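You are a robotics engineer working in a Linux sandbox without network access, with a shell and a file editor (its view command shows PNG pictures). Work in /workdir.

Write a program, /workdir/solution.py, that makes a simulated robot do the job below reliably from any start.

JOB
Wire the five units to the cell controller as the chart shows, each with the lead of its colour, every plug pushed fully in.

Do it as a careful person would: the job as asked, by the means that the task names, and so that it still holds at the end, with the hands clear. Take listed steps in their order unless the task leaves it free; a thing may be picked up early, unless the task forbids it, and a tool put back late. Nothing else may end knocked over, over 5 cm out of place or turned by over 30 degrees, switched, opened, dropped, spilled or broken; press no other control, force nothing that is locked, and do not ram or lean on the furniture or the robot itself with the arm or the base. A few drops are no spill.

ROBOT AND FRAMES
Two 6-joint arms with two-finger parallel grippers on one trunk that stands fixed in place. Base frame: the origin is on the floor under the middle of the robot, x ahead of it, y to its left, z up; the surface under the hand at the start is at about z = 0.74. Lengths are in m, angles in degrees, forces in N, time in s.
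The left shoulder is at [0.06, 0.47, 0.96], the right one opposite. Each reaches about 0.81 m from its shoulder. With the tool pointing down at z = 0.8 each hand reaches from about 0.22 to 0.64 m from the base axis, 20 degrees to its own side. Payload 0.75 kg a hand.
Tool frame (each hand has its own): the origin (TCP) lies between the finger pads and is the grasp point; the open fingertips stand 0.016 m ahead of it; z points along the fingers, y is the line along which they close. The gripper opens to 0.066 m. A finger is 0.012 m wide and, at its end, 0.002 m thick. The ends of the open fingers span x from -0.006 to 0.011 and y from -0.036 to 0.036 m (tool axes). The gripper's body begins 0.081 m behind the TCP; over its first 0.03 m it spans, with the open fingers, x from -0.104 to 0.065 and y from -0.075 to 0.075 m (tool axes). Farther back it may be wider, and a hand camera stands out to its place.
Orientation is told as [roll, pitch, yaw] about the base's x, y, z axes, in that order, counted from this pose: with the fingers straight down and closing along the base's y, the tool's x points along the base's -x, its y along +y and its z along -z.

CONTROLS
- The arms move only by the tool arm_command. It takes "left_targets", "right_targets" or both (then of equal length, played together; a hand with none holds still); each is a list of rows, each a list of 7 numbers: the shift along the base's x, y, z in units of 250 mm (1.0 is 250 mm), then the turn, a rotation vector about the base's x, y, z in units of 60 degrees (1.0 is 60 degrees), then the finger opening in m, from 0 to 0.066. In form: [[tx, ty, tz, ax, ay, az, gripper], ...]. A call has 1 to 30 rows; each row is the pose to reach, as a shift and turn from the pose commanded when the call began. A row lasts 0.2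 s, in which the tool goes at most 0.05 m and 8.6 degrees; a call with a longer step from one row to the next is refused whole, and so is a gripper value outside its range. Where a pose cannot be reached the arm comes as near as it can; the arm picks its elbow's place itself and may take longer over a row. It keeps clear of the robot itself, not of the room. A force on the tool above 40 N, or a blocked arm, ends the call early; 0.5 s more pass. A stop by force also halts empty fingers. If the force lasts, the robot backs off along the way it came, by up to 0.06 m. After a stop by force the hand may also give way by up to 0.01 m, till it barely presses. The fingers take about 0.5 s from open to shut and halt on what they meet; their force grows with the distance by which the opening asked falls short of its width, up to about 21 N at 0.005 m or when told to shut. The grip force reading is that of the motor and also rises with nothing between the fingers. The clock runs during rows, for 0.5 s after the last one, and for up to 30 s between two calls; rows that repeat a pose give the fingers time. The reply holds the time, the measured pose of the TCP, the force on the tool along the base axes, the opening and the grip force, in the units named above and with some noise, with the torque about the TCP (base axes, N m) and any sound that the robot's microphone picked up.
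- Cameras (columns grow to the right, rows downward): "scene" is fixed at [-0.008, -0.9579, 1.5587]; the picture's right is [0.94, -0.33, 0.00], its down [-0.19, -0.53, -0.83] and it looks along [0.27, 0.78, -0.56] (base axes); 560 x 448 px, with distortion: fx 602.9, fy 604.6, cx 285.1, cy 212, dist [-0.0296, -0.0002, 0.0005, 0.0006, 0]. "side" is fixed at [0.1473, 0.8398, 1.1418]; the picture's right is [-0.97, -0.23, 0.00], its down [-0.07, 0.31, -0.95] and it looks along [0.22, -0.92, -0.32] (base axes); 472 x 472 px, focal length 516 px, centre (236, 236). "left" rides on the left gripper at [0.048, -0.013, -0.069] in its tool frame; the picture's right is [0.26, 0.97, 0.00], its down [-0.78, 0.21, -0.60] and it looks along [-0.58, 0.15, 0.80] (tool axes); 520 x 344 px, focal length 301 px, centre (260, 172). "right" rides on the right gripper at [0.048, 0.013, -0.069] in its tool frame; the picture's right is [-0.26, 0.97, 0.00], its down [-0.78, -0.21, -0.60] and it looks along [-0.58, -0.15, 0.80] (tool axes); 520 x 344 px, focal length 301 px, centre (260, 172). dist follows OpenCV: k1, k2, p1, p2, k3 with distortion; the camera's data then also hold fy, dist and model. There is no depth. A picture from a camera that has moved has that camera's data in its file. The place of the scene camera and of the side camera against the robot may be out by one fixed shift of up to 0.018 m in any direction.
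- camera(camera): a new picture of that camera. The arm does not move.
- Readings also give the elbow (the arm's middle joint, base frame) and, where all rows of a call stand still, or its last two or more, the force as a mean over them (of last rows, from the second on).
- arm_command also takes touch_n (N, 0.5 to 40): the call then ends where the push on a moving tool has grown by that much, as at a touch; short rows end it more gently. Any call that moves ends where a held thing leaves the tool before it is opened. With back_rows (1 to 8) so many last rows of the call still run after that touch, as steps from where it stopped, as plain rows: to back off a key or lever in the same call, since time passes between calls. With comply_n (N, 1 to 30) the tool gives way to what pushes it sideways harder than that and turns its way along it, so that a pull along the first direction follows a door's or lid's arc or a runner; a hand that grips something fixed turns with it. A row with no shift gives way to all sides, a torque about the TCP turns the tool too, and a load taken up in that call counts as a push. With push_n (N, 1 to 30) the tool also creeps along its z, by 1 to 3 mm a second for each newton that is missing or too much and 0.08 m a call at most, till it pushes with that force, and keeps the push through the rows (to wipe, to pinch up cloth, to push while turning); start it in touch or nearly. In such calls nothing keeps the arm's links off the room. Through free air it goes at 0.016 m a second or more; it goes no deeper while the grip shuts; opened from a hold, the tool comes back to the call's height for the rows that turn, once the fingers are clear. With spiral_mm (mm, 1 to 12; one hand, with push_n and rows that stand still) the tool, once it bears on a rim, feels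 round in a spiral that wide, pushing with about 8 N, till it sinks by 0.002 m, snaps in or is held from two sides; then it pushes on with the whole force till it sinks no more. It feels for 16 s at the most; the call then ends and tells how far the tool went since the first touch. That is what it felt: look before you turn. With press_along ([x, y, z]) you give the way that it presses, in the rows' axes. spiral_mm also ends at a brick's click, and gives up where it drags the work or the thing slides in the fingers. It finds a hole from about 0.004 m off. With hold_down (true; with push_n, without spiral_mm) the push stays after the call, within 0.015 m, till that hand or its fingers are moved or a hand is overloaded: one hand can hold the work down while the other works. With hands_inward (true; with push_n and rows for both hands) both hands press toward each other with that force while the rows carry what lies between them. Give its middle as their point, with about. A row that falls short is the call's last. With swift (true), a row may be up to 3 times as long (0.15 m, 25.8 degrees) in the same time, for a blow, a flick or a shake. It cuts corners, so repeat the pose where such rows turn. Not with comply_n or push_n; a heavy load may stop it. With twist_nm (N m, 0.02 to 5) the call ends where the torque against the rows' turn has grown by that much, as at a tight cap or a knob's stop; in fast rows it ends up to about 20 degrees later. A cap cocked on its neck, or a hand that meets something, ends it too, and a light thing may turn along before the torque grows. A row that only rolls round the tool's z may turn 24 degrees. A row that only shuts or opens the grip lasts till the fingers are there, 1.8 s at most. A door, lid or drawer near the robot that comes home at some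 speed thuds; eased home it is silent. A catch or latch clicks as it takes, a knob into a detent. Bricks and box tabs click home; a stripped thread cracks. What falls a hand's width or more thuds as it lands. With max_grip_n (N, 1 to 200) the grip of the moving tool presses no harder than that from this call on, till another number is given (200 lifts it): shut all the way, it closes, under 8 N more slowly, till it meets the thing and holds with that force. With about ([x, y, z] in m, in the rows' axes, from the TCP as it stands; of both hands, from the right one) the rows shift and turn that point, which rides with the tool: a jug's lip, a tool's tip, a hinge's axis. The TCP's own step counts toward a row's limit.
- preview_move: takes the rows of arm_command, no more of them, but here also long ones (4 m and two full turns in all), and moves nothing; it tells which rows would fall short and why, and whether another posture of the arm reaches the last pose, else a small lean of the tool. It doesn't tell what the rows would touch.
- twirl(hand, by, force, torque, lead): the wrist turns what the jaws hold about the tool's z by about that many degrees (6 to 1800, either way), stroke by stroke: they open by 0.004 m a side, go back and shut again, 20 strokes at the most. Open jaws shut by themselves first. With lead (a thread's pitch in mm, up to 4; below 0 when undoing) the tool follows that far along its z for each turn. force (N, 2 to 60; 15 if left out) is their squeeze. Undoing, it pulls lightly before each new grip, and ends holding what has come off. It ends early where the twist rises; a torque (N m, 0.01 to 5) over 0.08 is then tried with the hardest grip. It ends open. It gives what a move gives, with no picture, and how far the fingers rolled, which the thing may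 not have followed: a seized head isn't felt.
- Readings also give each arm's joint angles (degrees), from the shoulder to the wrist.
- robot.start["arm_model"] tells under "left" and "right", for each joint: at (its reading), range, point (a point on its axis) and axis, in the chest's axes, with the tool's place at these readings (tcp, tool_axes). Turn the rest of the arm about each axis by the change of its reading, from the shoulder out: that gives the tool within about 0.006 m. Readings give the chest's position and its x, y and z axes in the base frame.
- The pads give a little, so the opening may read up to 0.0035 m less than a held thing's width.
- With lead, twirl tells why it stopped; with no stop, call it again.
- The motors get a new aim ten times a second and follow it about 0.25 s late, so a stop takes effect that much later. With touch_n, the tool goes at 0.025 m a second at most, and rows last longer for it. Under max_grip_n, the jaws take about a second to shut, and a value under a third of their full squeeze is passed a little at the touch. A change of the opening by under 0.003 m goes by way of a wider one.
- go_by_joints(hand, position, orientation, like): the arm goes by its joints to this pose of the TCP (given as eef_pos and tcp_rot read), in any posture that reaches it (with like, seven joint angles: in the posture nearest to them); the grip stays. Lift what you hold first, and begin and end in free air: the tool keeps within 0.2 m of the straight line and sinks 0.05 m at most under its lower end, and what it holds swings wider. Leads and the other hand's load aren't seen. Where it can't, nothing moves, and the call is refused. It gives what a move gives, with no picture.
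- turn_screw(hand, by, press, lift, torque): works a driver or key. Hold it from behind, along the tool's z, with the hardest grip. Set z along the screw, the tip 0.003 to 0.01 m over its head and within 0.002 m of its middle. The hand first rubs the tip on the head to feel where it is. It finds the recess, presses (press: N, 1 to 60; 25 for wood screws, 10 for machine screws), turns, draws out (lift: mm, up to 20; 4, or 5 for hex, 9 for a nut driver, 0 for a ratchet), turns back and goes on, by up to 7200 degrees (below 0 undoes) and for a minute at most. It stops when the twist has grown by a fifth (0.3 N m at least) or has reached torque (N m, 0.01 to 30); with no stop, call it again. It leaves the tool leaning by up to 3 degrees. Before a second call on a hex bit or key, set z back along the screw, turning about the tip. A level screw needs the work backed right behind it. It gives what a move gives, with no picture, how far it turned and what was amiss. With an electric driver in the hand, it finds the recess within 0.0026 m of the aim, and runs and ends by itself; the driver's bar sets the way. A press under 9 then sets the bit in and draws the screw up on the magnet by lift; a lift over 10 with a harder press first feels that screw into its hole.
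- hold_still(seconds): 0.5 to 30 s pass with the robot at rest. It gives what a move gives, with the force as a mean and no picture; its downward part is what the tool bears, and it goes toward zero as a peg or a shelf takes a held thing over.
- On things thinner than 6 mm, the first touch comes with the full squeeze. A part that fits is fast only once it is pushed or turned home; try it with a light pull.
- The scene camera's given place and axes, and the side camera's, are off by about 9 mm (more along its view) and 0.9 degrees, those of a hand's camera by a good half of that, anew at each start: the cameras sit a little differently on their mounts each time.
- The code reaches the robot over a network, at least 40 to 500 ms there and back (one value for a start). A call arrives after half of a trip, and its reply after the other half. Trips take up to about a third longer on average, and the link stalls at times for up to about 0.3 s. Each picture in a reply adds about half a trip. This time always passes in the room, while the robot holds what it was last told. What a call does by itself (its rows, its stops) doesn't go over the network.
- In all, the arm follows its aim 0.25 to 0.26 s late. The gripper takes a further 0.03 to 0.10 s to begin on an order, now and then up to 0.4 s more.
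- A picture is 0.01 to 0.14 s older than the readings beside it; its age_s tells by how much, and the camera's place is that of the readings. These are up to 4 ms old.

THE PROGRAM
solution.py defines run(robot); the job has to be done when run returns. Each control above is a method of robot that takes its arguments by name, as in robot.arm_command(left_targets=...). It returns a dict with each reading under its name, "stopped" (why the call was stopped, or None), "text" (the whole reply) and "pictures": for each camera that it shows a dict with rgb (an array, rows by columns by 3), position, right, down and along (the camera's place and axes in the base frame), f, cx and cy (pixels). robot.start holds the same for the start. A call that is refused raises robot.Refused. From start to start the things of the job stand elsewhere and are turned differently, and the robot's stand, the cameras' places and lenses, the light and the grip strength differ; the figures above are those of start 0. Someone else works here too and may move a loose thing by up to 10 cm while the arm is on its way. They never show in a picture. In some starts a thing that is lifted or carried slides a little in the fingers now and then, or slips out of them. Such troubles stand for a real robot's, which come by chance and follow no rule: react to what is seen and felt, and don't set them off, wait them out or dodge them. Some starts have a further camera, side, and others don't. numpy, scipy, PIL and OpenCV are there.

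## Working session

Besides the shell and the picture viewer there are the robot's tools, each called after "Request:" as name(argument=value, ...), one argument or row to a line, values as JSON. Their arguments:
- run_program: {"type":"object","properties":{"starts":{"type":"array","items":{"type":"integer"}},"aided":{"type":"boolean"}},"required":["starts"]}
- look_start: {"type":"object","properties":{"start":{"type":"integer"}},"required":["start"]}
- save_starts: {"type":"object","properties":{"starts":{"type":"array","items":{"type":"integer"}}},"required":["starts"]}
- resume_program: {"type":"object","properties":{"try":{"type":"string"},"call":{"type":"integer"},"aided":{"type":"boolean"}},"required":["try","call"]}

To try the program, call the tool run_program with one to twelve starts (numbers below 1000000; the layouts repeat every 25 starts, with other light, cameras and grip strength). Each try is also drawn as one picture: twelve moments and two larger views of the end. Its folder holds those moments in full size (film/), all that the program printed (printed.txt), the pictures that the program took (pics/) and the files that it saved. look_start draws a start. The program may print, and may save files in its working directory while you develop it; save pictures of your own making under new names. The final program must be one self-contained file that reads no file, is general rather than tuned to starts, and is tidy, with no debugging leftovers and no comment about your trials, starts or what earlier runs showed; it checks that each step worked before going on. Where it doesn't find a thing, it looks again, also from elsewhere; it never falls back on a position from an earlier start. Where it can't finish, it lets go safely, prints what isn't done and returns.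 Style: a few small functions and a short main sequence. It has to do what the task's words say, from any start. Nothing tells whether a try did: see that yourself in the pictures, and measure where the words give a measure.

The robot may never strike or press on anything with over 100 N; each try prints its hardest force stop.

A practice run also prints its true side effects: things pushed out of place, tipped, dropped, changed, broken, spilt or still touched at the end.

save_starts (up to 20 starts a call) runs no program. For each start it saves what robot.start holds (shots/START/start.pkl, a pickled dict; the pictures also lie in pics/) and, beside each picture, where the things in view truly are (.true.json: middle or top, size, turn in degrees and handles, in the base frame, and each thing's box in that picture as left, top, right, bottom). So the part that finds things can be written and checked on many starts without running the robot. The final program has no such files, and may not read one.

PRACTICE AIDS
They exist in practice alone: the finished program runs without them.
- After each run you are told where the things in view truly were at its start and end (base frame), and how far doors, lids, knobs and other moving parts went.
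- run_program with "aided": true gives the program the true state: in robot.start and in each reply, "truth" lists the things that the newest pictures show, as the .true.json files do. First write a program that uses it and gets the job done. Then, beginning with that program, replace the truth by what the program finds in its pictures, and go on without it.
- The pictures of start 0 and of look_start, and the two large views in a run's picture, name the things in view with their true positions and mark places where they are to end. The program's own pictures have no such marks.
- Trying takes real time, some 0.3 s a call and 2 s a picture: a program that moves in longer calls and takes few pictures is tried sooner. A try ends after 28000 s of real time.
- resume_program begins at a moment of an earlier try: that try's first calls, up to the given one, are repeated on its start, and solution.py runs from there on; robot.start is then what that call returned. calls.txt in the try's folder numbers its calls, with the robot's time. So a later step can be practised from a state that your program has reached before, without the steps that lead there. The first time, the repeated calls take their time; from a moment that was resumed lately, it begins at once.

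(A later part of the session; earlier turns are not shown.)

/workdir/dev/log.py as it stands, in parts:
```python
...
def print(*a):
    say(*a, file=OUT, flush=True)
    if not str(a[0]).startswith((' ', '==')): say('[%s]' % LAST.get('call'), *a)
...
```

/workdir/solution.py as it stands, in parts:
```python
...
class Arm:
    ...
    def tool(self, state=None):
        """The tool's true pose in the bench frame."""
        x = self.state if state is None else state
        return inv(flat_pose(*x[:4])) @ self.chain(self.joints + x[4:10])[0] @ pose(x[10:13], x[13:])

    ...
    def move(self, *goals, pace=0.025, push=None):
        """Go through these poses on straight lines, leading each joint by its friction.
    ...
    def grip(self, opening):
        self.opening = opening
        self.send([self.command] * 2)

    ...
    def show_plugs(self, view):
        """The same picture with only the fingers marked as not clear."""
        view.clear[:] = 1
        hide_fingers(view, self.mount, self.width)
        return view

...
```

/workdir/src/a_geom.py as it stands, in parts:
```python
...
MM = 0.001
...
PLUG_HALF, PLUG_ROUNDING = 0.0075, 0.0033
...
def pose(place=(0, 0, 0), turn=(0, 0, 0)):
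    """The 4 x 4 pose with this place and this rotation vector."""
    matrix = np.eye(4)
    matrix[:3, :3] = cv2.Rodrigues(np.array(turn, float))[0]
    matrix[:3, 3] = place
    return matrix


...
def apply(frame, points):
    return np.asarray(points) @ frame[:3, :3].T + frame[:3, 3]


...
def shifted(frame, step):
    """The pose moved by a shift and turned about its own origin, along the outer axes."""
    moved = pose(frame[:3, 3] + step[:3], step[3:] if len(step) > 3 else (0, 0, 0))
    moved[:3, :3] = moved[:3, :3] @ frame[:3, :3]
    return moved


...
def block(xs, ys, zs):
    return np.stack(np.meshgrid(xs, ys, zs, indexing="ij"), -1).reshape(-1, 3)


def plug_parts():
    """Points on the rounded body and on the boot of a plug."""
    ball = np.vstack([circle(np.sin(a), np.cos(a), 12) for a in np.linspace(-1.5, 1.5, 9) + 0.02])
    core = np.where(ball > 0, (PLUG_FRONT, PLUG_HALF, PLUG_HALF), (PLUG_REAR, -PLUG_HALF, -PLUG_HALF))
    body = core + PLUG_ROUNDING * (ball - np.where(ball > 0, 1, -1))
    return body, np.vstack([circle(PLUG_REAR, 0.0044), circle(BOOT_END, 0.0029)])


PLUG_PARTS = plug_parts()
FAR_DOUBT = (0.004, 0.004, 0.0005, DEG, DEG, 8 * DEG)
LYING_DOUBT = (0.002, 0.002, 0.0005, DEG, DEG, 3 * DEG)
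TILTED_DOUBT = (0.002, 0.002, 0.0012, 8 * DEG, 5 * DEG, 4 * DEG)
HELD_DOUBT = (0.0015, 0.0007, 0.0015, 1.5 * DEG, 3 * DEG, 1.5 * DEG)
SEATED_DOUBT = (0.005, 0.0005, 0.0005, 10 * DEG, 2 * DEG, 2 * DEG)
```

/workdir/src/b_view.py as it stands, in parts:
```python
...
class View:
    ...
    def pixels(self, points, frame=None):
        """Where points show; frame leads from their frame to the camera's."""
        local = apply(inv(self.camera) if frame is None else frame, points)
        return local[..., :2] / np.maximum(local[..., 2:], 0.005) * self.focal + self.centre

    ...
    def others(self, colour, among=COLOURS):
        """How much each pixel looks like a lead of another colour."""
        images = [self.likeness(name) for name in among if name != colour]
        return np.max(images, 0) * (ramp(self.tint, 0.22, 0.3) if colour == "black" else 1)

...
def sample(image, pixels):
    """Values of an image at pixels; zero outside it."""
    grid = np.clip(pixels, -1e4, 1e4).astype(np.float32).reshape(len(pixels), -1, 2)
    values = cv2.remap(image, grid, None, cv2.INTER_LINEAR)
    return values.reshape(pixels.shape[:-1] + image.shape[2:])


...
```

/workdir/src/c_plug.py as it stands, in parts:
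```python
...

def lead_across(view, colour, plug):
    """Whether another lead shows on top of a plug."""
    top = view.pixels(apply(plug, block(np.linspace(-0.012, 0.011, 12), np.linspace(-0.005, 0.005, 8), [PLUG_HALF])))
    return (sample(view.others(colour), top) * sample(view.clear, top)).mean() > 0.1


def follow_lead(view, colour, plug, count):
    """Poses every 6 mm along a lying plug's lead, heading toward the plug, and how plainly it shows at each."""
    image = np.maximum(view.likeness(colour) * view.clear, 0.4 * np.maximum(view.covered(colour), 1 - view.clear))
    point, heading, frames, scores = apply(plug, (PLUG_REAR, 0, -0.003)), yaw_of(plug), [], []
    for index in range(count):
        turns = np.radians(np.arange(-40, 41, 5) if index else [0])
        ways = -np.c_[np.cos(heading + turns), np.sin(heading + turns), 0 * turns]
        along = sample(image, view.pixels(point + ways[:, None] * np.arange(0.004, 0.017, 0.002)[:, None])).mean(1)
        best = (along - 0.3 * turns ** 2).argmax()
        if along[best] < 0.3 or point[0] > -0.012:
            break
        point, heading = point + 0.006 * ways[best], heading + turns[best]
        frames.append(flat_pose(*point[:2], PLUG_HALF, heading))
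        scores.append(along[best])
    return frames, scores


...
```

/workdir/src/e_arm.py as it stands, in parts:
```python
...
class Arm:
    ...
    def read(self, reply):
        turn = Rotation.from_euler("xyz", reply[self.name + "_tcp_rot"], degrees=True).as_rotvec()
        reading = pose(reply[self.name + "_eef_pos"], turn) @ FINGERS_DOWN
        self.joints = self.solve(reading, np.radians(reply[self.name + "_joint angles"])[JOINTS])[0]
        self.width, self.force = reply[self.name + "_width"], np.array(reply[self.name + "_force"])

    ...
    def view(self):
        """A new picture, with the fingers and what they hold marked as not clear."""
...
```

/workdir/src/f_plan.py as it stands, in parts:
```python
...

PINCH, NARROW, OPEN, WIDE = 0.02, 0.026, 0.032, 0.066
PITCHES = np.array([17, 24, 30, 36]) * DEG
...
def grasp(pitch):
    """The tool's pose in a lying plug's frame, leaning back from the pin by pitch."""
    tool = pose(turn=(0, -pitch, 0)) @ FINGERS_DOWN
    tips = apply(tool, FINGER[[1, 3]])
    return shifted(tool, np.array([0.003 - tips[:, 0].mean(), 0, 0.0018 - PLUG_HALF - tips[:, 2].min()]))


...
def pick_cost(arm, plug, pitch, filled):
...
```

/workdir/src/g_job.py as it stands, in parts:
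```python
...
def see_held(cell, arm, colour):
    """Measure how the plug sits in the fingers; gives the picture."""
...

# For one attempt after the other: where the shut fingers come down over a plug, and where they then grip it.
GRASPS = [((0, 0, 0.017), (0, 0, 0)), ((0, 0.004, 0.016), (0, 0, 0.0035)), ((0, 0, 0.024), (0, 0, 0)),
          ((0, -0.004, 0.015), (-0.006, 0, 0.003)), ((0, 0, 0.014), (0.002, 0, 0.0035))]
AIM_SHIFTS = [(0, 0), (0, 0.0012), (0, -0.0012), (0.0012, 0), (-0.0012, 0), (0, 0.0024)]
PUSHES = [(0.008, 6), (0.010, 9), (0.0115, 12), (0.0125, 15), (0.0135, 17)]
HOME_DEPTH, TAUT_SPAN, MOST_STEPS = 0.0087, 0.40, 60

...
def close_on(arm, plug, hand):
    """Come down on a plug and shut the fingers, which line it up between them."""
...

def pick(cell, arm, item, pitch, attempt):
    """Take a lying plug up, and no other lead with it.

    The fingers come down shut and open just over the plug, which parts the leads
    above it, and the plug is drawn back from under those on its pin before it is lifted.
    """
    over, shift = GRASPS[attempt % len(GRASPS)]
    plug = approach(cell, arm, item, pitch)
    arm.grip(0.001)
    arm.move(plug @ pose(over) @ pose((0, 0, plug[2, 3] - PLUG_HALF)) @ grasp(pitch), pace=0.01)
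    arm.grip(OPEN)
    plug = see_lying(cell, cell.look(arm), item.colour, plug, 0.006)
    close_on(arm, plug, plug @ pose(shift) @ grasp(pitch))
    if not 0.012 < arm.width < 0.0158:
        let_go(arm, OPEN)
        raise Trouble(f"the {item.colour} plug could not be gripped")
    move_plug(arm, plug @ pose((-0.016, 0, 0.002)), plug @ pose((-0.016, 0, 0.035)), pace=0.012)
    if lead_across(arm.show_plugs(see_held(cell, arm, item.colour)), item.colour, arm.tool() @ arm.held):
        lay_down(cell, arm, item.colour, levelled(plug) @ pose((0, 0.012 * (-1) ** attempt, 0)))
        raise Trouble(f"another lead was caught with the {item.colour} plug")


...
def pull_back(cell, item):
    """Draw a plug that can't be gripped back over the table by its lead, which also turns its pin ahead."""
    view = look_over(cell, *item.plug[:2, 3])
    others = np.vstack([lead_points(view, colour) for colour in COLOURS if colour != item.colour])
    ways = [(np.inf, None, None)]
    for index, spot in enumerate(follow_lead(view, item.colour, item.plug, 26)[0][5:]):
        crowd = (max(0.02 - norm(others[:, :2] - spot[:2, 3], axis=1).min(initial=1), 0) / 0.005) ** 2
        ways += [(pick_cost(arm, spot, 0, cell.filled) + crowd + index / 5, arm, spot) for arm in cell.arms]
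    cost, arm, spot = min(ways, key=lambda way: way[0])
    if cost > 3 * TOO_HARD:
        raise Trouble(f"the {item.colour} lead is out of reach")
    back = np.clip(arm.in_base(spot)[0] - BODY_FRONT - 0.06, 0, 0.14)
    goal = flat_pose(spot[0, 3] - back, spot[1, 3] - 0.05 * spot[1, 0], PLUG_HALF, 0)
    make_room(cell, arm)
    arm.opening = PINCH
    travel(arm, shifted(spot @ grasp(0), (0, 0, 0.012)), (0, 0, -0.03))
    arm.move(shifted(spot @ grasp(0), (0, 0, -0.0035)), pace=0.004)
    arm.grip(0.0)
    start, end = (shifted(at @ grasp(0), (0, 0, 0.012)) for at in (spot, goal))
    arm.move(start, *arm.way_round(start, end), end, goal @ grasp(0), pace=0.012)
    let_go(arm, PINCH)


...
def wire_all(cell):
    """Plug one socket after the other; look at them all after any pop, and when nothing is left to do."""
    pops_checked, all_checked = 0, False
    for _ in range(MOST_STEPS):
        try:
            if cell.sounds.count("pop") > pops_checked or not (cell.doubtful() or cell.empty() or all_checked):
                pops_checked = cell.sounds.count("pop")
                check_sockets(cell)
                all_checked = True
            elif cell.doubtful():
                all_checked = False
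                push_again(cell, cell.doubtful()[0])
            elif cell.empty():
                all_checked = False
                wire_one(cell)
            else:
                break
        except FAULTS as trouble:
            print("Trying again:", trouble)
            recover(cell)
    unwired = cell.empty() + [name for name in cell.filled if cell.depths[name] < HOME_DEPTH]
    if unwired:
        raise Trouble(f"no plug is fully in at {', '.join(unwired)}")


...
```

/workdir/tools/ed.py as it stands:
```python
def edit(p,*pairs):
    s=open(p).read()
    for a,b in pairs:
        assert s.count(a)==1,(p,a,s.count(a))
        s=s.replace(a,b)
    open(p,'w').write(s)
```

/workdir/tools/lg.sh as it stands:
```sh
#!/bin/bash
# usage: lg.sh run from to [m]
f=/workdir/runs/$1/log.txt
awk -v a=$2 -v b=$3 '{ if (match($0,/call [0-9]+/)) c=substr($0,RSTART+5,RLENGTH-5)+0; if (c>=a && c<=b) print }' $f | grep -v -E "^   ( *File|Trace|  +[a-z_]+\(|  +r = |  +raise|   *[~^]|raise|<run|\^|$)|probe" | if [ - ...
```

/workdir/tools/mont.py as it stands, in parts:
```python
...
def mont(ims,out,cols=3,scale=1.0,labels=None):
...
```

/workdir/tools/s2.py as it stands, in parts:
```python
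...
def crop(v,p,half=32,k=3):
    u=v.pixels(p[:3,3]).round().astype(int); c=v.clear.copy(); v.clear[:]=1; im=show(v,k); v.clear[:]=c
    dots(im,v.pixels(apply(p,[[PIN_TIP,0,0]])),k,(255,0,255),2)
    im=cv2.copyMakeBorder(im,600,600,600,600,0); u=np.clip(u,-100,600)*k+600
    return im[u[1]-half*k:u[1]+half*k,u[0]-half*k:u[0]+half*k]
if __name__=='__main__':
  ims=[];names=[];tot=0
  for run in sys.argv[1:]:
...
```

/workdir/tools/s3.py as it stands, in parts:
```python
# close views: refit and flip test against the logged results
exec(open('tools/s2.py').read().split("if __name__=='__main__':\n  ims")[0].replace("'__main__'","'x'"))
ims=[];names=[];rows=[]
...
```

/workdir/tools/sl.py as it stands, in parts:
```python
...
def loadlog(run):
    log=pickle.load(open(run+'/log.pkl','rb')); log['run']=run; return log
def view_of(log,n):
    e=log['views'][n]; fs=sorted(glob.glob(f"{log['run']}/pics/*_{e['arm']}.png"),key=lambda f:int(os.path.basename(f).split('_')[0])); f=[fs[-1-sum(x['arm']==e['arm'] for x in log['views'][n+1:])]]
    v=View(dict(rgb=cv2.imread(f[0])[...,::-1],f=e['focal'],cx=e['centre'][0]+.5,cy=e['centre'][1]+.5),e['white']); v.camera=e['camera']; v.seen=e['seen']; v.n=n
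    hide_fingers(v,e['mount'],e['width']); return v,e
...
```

```bash
cd /workdir && cat > /tmp/e.py <<'EOF'
exec(open('tools/ed.py').read())
edit('src/c_plug.py',
('''def lead_across(view, colour, plug):
    """Whether another lead shows on top of a plug."""
    top = view.pixels(apply(plug, block(np.linspace(-0.012, 0.011, 12), np.linspace(-0.005, 0.005, 8), [PLUG_HALF])))
    return (sample(view.others(colour), top) * sample(view.clear, top)).mean() > 0.1
''','''def leads_at(view, colour, plug):
    """How much other leads show at some points on top of a plug, and at some beside it."""
    top = block(np.linspace(-0.012, 0.011, 12), np.linspace(-0.005, 0.005, 6), [PLUG_HALF])
    sides = block(np.linspace(-0.024, -0.004, 6), [-0.0125, -0.0095, 0.0095, 0.0125], [-0.006, -0.002, 0.002])
    image = view.others(colour) * cv2.erode(view.clear, np.ones((7, 7)))
    return [sample(image, view.pixels(apply(plug, points))) for points in (top, sides)]
'''))
EOF
python /tmp/e.py; python tools/sl.py 017_start102 65-69 -r; tools/lg.sh 017_start102 185 205 m
```

```text
 look 55 l call 185 seen 0 corr [0. 0. 0. 0. 0. 0.] w 13.3
   held red [-91.2 171.1  36.2   0.3   0.3   0.3] tip [-67.2 171.2  36. ] 0.91 d [-0.1  0.1  0.1  0.2  0.1  0.5] [0.453, 0.151, 0.776] -90.0 92
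     move l   [ 1.7 -2.   1.3 -0.5 -0.4  0.1] q [ 97. -35.  32.  75.] F [-2.1  1.6  4.7]
     move l   [ 0.2  0.7  0.4 -0.2 -0.1  0. ] q [ 97. -36.  32.  75.] F [ 1.1 -3.1  5.4]
     move l  0 [-0.2  0.   0.2  0.1  0.1 -0. ] q [ 97. -36.  32.  75.] F [ 1.1 -2.4 -0.4]
     grip 0.026 w 25.6
     move l   [ 1.6 -0.4 -0.9  0.1 -0.1 -0.1] q [101. -36.  34.  77.] F [ 8.8 -8.2 -9.2]
== next_job t=312 call 190
     move l   [ 5.9 -3.1  1.7  1.2  2.4  2. ] q [95. 34. 87.  6.] F [-4.   1.5 -6.6]
 look 56 l call 192 seen 1 corr [ 0.1 -0.4  0.4 -0.  -0.   0.2] w 65.9
   survey red (-89 169 -5) 0.72
   survey yellow (-205 52 10) 0.73
   survey blue (-167 312 26) 0.76
   survey black (-87 -85 -17) 0.85
== job STOP None loose red(-89 169 -5) yel(-205 52 10) gre(-123 -300 12) gre(-107 -368 10) blu(-167 312 26) blu(-137 246 23) bla(-87 -85 -17)
== pick t=316 call 192 left ('yellow', [-206.0, 52.0, 11.0]) 24 0
     move l   [-0.4 10.4 -2.5  1.7 -0.6 -3.2] q [ 88. -27.  54.  93.] F [-0.4  1.7  4.5]
 look 57 l call 194 seen 1 corr [ 0.2 -0.   0.7  0.1  0.1  0.1] w 31.6
   lying yellow [-203.9   52.3    7.6    0.2    0.5   10.3] tip [-180.3   56.6    7.3] 0.91 d [ 1.6 -0.3  0.1  0.3  0.5 -0.3] [0.34, 0.033, 0.747] -81.0 90
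     grip 0.001 w 0.0
     move l   [-2.5 -0.7 -0.4  0.  -0.   0.2] q [ 83. -27.  52.  93.] F [-6.5 11.4  4.1]
     grip 0.032 w 31.9
 look 58 l call 198 seen 1 corr [-0.3 -0.2 -0.7 -0.  -0.   0. ] w 31.9
   lying yellow [-203.9   52.2    7.5   -0.8    0.2    9.8] tip [-180.3   56.3    7.4] 0.90 d [-0.  -0.1  0.  -0.8  0.3 -0.6] [0.34, 0.033, 0.747] -81.0 90
     move l   [ 1.7 -1.1  1.1 -0.1 -0.2  0. ] q [ 83. -28.  50.  93.] F [ 0.4 -3.8  5.1]
     move l   [-0.1  0.3 -0.2 -0.   0.1 -0.3] q [ 83. -28.  49.  93.] F [ 0.8 -2.5  4.2]
     grip 0.0 w 16.4
     move l  0 [-0.4 -0.  -0.   0.2  0.2 -0. ] q [ 83. -27.  49.  93.] F [-3.7  7.8  0. ]
     grip 0.032 w 31.6
     move l   [ 0.8 -1.2 -0.4  0.3  0.2  0.1] q [ 84. -26.  53.  93.] F [  6.8 -14.4  -7. ]
Trying again: the yellow plug could not be gripped
== recover t=340 call 204
== next_job t=340 call 204
     move l   [ 6.2 -9.   6.  -1.1  1.5  0.7] q [91. 11. 84. 17.] F [-3.3  1.8 -7.5]
```

View /workdir/view/a.png

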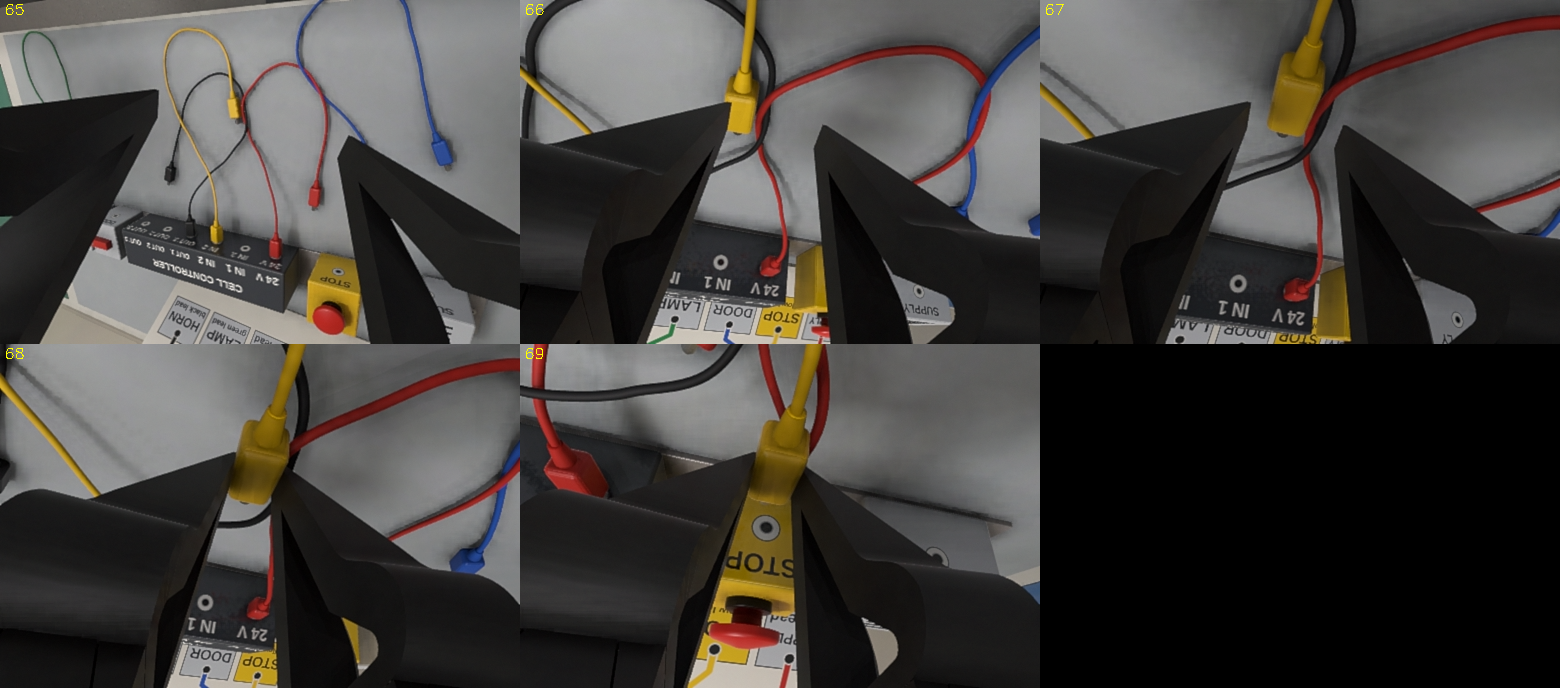

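```bash
cd /workdir && cat > /tmp/e.py <<'EOF'
exec(open('tools/ed.py').read())
edit('src/c_plug.py',
('''def leads_at(view, colour, plug):
    """How much other leads show at some points on top of a plug, and at some beside it."""
    top = block(np.linspace(-0.012, 0.011, 12), np.linspace(-0.005, 0.005, 6), [PLUG_HALF])
    sides = block(np.linspace(-0.024, -0.004, 6), [-0.0125, -0.0095, 0.0095, 0.0125], [-0.006, -0.002, 0.002])
    image = view.others(colour) * cv2.erode(view.clear, np.ones((7, 7)))
    return [sample(image, view.pixels(apply(plug, points))) for points in (top, sides)]
''','''def leads_at(view, colour, plug, points):
    """How much another lead shows at each of these points of a plug's frame."""
    return sample(view.others(colour) * cv2.erode(view.clear, np.ones((7, 7))), view.pixels(apply(plug, points)))
'''))
edit('src/a_geom.py',
('''PLUG_PARTS = plug_parts()
''','''PLUG_PARTS = plug_parts()
ON_TOP = block(np.linspace(-0.012, 0.011, 12), np.linspace(-0.005, 0.005, 6), [PLUG_HALF])
BESIDE_REAR = block(np.linspace(-0.024, -0.004, 6), [-0.0125, -0.0095, 0.0095, 0.0125], [-0.006, -0.002, 0.002])
BESIDE_GRIP = block(np.linspace(-0.004, 0.01, 5), np.r_[-15:-9:3j, 9:15:3j] * MM, [-0.005, -0.001])
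'''))
EOF
python /tmp/e.py
cat > /tmp/z2.py <<'EOF'
exec(open('tools/s2.py').read().split("if __name__=='__main__':\n  ims")[0].replace("'__main__'","'x'"))
ims=[];names=[];n=0;vals=[]
for run in sorted(glob.glob('runs/01[67]_*')):
    log=loadlog(run); V=log['views']
    for i,e in enumerate(V):
        k=lambda e:[p for p in e['plugs'] if p[3]=='lying']
        if k(e) and k(V[i-1]):
            n+=1; v,_=view_of(log,i); c,p=k(e)[0][:2]; a=leads_at(v,c,p,BESIDE_GRIP).mean(); vals.append(a)
            if a>.03:
                ims.append(crop(v,p,85,1)); names.append('%s %d %d'%(run[-3:],i,a*100))
print(n,len(ims)); mont(ims[:45],'view/a.png',9,1,names)
EOF
cat tools/lib.py | head -20; python /tmp/z2.py
```

```text
import sys,pickle,time,json,glob,os; sys.path.insert(0,'tools')
from mont import mont
from pics import *
exec(''.join(open(f).read() for f in sorted(glob.glob('src/[a-y]_*.py'))))
np.set_printoptions(precision=1,suppress=True,linewidth=200)
class R: pass
def show(v,k=1):
    im=np.clip(v.rgb[...,::-1]*130*(.6+.4*v.clear[...,None])+30*(1-v.clear[...,None])*[1,0,0],0,255).astype('u1')
    return cv2.resize(im,None,fx=k,fy=k,interpolation=cv2.INTER_CUBIC) if k!=1 else np.ascontiguousarray(im)
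def dots(im,px,k=1,c=(255,0,255),r=1):
    for u in px:
        if np.abs(u).max()<5000: cv2.circle(im,tuple((((u+.5)*k-.5)*16).round().astype(int).tolist()),r*16,c,-1,cv2.LINE_AA,4)
def drawplug(im,v,p,k=1,c=(255,255,0)):
    f=inv(v.camera)@p; dots(im,v.pixels(plug_outline(v,f)[0],f),k,c); dots(im,v.pixels(np.array([[PIN_TIP,0,0]]),f),k,(0,0,255),2)
232 173
```

View /workdir/view/a.png

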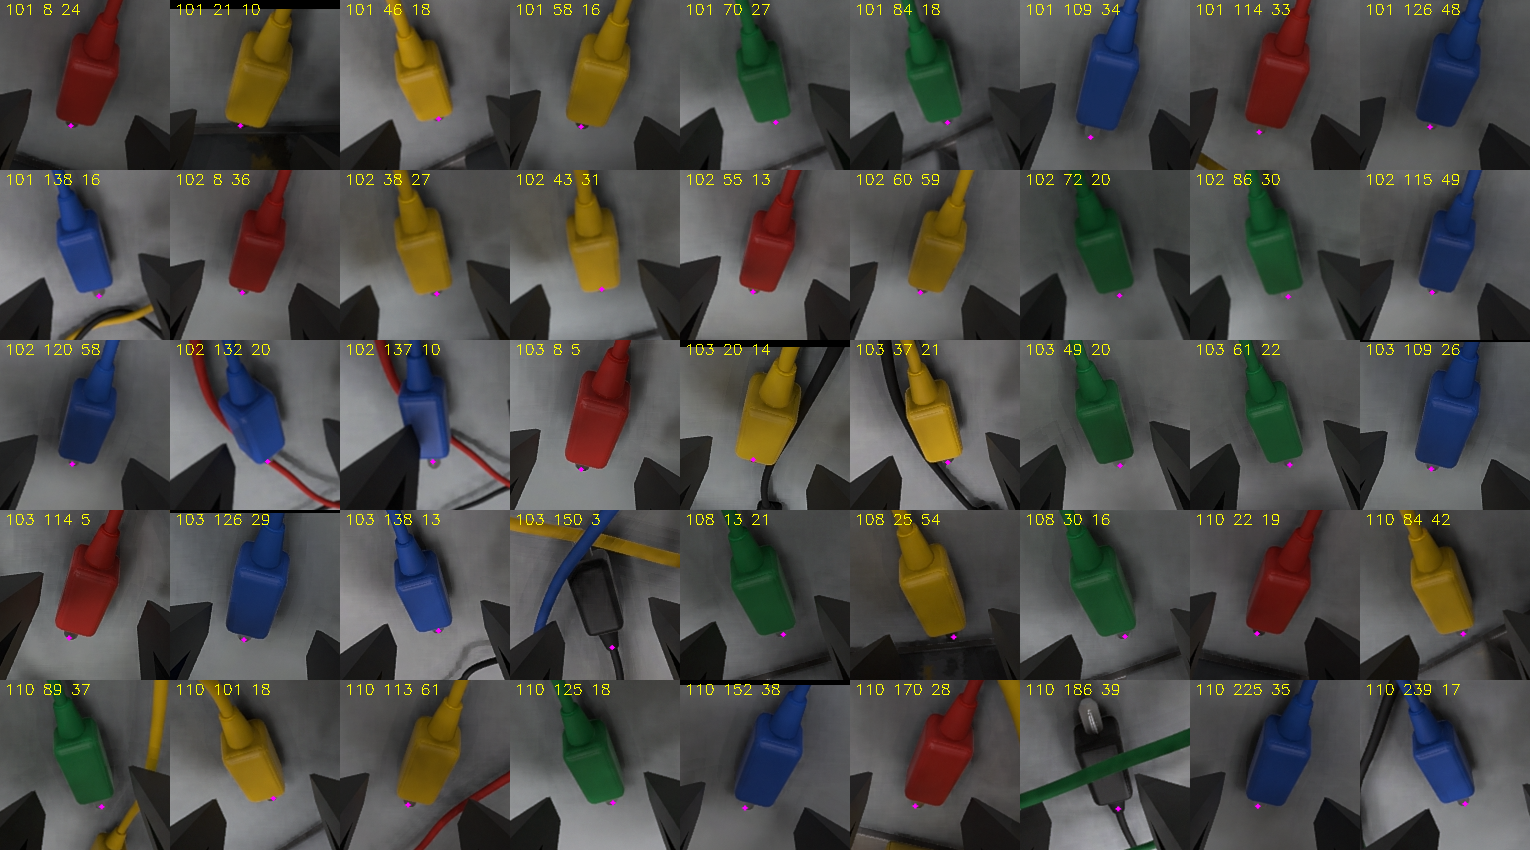

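```bash
cd /workdir && cat > /tmp/e.py <<'EOF'
exec(open('tools/ed.py').read())
edit('src/a_geom.py',
('''BESIDE_GRIP = block(np.linspace(-0.004, 0.01, 5), np.r_[-15:-9:3j, 9:15:3j] * MM, [-0.005, -0.001])
''',''))
edit('src/f_plan.py',
('PINCH, NARROW, OPEN, WIDE = 0.02, 0.026, 0.032, 0.066','SNUG, PINCH, NARROW, OPEN, WIDE = 0.0175, 0.02, 0.026, 0.032, 0.066'))
edit('src/c_plug.py',
('''    """Poses every 6 mm along a lying plug's lead, heading toward the plug, and how plainly it shows at each."""''',
 '''    """Poses every 6 mm along a lying plug's lead, heading toward the plug, and how plainly it shows at each."""'''))
edit('src/g_job.py',
('''# For one attempt after the other: where the shut fingers come down over a plug, and where they then grip it.
GRASPS = [((0, 0, 0.017), (0, 0, 0)), ((0, 0.004, 0.016), (0, 0, 0.0035)), ((0, 0, 0.024), (0, 0, 0)),
          ((0, -0.004, 0.015), (-0.006, 0, 0.003)), ((0, 0, 0.014), (0.002, 0, 0.0035))]
''','''# For one attempt after the other: where the shut fingers come down over a plug, where they
# then grip it, and their opening on the way there. A snug one passes inside a lead beside the plug.
GRASPS = [((0, 0, 0.017), (0, 0, 0), OPEN), ((0, 0.004, 0.016), (0, 0, 0.003), SNUG),
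          ((0, 0, 0.024), (0, 0, 0.0035), OPEN), ((0, -0.004, 0.015), (-0.006, 0, 0.003), SNUG),
          ((0, 0, 0.014), (0.002, 0, 0.0035), OPEN)]
'''),
('''HOME_DEPTH, TAUT_SPAN, MOST_STEPS = 0.0087, 0.40, 60''','''HOME_DEPTH, LOOSE_DEPTH, TAUT_SPAN, MOST_STEPS = 0.0087, 0.0075, 0.40, 60'''),
('''if cell.depths[name] < HOME_DEPTH]''','''if cell.depths[name] < LOOSE_DEPTH]'''),
('''def pick(cell, arm, item, pitch, attempt):''','''def caught_lead(cell, arm, colour, strict):
    """Whether another lead has come up with the held plug: on top of it, or staying beside it as the hand moves."""
    def leads_seen(*zones):
        view = arm.show_plugs(see_held(cell, arm, colour))
        return [leads_at(view, colour, arm.tool() @ arm.held, zone) for zone in zones]

    top, beside = leads_seen(ON_TOP, BESIDE_REAR)
    if top.mean() > 0.1 or beside.mean() < 0.1 or not strict:
        return top.mean() > 0.1
    arm.move(shifted(arm.tool(), (0, 0.02 * arm.side, 0.025)))
    return np.minimum(beside, *leads_seen(BESIDE_REAR)).mean() > 0.08


def pick(cell, arm, item, pitch, attempt):'''),
('''    over, shift = GRASPS[attempt % len(GRASPS)]''','''    over, shift, opening = GRASPS[attempt % len(GRASPS)]'''),
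('''    close_on(arm, plug, plug @ pose(shift) @ grasp(pitch))
''','''    hand = plug @ pose(shift) @ grasp(pitch)
    if opening != OPEN:
        arm.move(shifted(hand, (0, 0, 0.012)), pace=0.006)
        arm.grip(opening)
    close_on(arm, plug, hand)
'''),
('''    if lead_across(arm.show_plugs(see_held(cell, arm, item.colour)), item.colour, arm.tool() @ arm.held):
''','''    if caught_lead(cell, arm, item.colour, attempt < 6):
'''),
('''    for index, spot in enumerate(follow_lead(view, item.colour, item.plug, 26)[0][5:]):
        crowd = (max(0.02 - norm(others[:, :2] - spot[:2, 3], axis=1).min(initial=1), 0) / 0.005) ** 2
        ways += [(pick_cost(arm, spot, 0, cell.filled) + crowd + index / 5, arm, spot) for arm in cell.arms]
''','''    spots, scores = follow_lead(view, item.colour, item.plug, 26)
    for index, spot in enumerate(spots[5:], 5):
        crowd = (max(0.02 - norm(others[:, :2] - spot[:2, 3], axis=1).min(initial=1), 0) / 0.005) ** 2
        doubt = 15 * (scores[index] < 0.5) + index / 5
        ways += [(pick_cost(arm, spot, 0, cell.filled) + crowd + doubt, arm, spot) for arm in cell.arms]
'''),
('''    arm.move(shifted(spot @ grasp(0), (0, 0, -0.0035)), pace=0.004)
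    arm.grip(0.0)
''','''    arm.move(shifted(spot @ grasp(0), (0, 0, -0.0018)), pace=0.004)
    arm.move(arm.tool(), push=0)
    arm.grip(0.0)
'''),
)
EOF
python /tmp/e.py && tools/build.sh dev/log.py && python -c "import ast;ast.parse(open('solution.py').read())"; grep -n "pull_back" runs/017_start112/log.txt; tools/lg.sh 017_start112 0 2000 m | grep -A16 "== pull_back" | head -40
```

```text
1639 solution.py
605:== pull_back t=714 call 389 ('blue', [-23.0, 390.0, 49.0])
638:== pull_back t=738 call 400 ('blue', [-59.0, 321.0, 49.0])
== pull_back t=714 call 389 ('blue', [-23.0, 390.0, 49.0])
     move l   [ 1.1 -2.2 -1.   0.   0.5 -0. ] q [ 88. -15. 100.  37.] F [ 7.  -5.7  6.1]
 look 110 l call 391 seen 0 corr [0.  0.  0.1 0.  0.  0. ] w 65.8
   survey blue (-22 389 49) 0.75
     move l   [-6.6  3.5  0.   0.8  0.3 -0.1] q [123.  -1.  32.  66.] F [ 2.6 -2.   5.4]
     move l   [-1.9  1.1  2.7  0.   0.2  0.3] q [123.  -0.  30.  65.] F [-11.9   6.4  20.6]
STOP stopped in row 1 (left hand): the force on the tool passed its limit at 40 N (the readings are from after the stop); the commanded pose is now the measured one
     grip 0.0 w 14.7
     move l   [ 6.1 -5.4 -0.4 -1.2 -0.2  0.3] q [128.   2.  26.  39.] F [-1.9  4.1 22. ]
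     move l  0 [-0.   0.   0.2 -0.1  0.1 -0.1] q [128.   2.  26.  39.] F [-6.4  6.8  9.9]
     grip 0.02 w 19.4
     move l   [ 4.2 -2.  -2.1 -0.1 -0.1 -0.2] q [129.   2.  31.  40.] F [ 8.3 -6.4 -8.2]
Trying again: the blue plug was out of reach
== recover t=734 call 398
== next_job t=734 call 398
     move l   [ 2.9 -2.5 -0.6 -0.1 -0.6  0.9] q [ 88. -16. 100.  38.] F [-1.8  2.8 -2.6]
 look 111 l call 400 seen 0 corr [-0.  -0.1  0.2  0.   0.  -0. ] w 66.3
--
== pull_back t=738 call 400 ('blue', [-59.0, 321.0, 49.0])
     move l   [ 2.2 -3.  -2.1  0.4  0.1 -0. ] q [89. -8. 97. 32.] F [ 3.2 -3.9  3.1]
 look 112 l call 402 seen 0 corr [ 0.2  0.   0.  -0.   0.   0. ] w 66.3
   survey blue (-59 321 49) 0.59
     move l   [-8.   2.8 -3.4  0.6  0.4 -0.9] q [122.  -1.  32.  54.] F [ 1.7 -2.5  5.6]
     move l   [-3.  -0.5  3.   0.1  0.4  0.2] q [121.  -0.  31.  54.] F [-18.4   9.3  19.3]
STOP stopped in row 1 (left hand): the force on the tool passed its limit at 40 N (the readings are from after the stop); the commanded pose is now the measured one
     grip 0.0 w 3.9
     move l   [ 3.   1.3 -0.  -0.  -0.2  0.1] q [130.  -0.  26.  40.] F [-3.5  4.9 14.2]
     move l  0 [ 0.4 -0.3  0.3 -0.3  0.1 -0.6] q [130.   0.  26.  39.] F [-6.2  2.9  0.5]
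     grip 0.02 w 19.8
     move l   [ 3.  -1.3  0.7 -0.   0.  -0.5] q [131.  -0.  32.  40.] F [ 7.6 -5.2 -9.1]
Trying again: the blue plug was out of reach
== recover t=756 call 409
== next_job t=756 call 409
     move l   [ 3.  -2.7  0.8  0.  -0.5  0.7] q [89. -8. 97. 33.] F [-6.4  7.7 -6.2]
 look 113 l call 411 seen 0 corr [ 0.3 -0.   0.  -0.   0.   0. ] w 65.8
```

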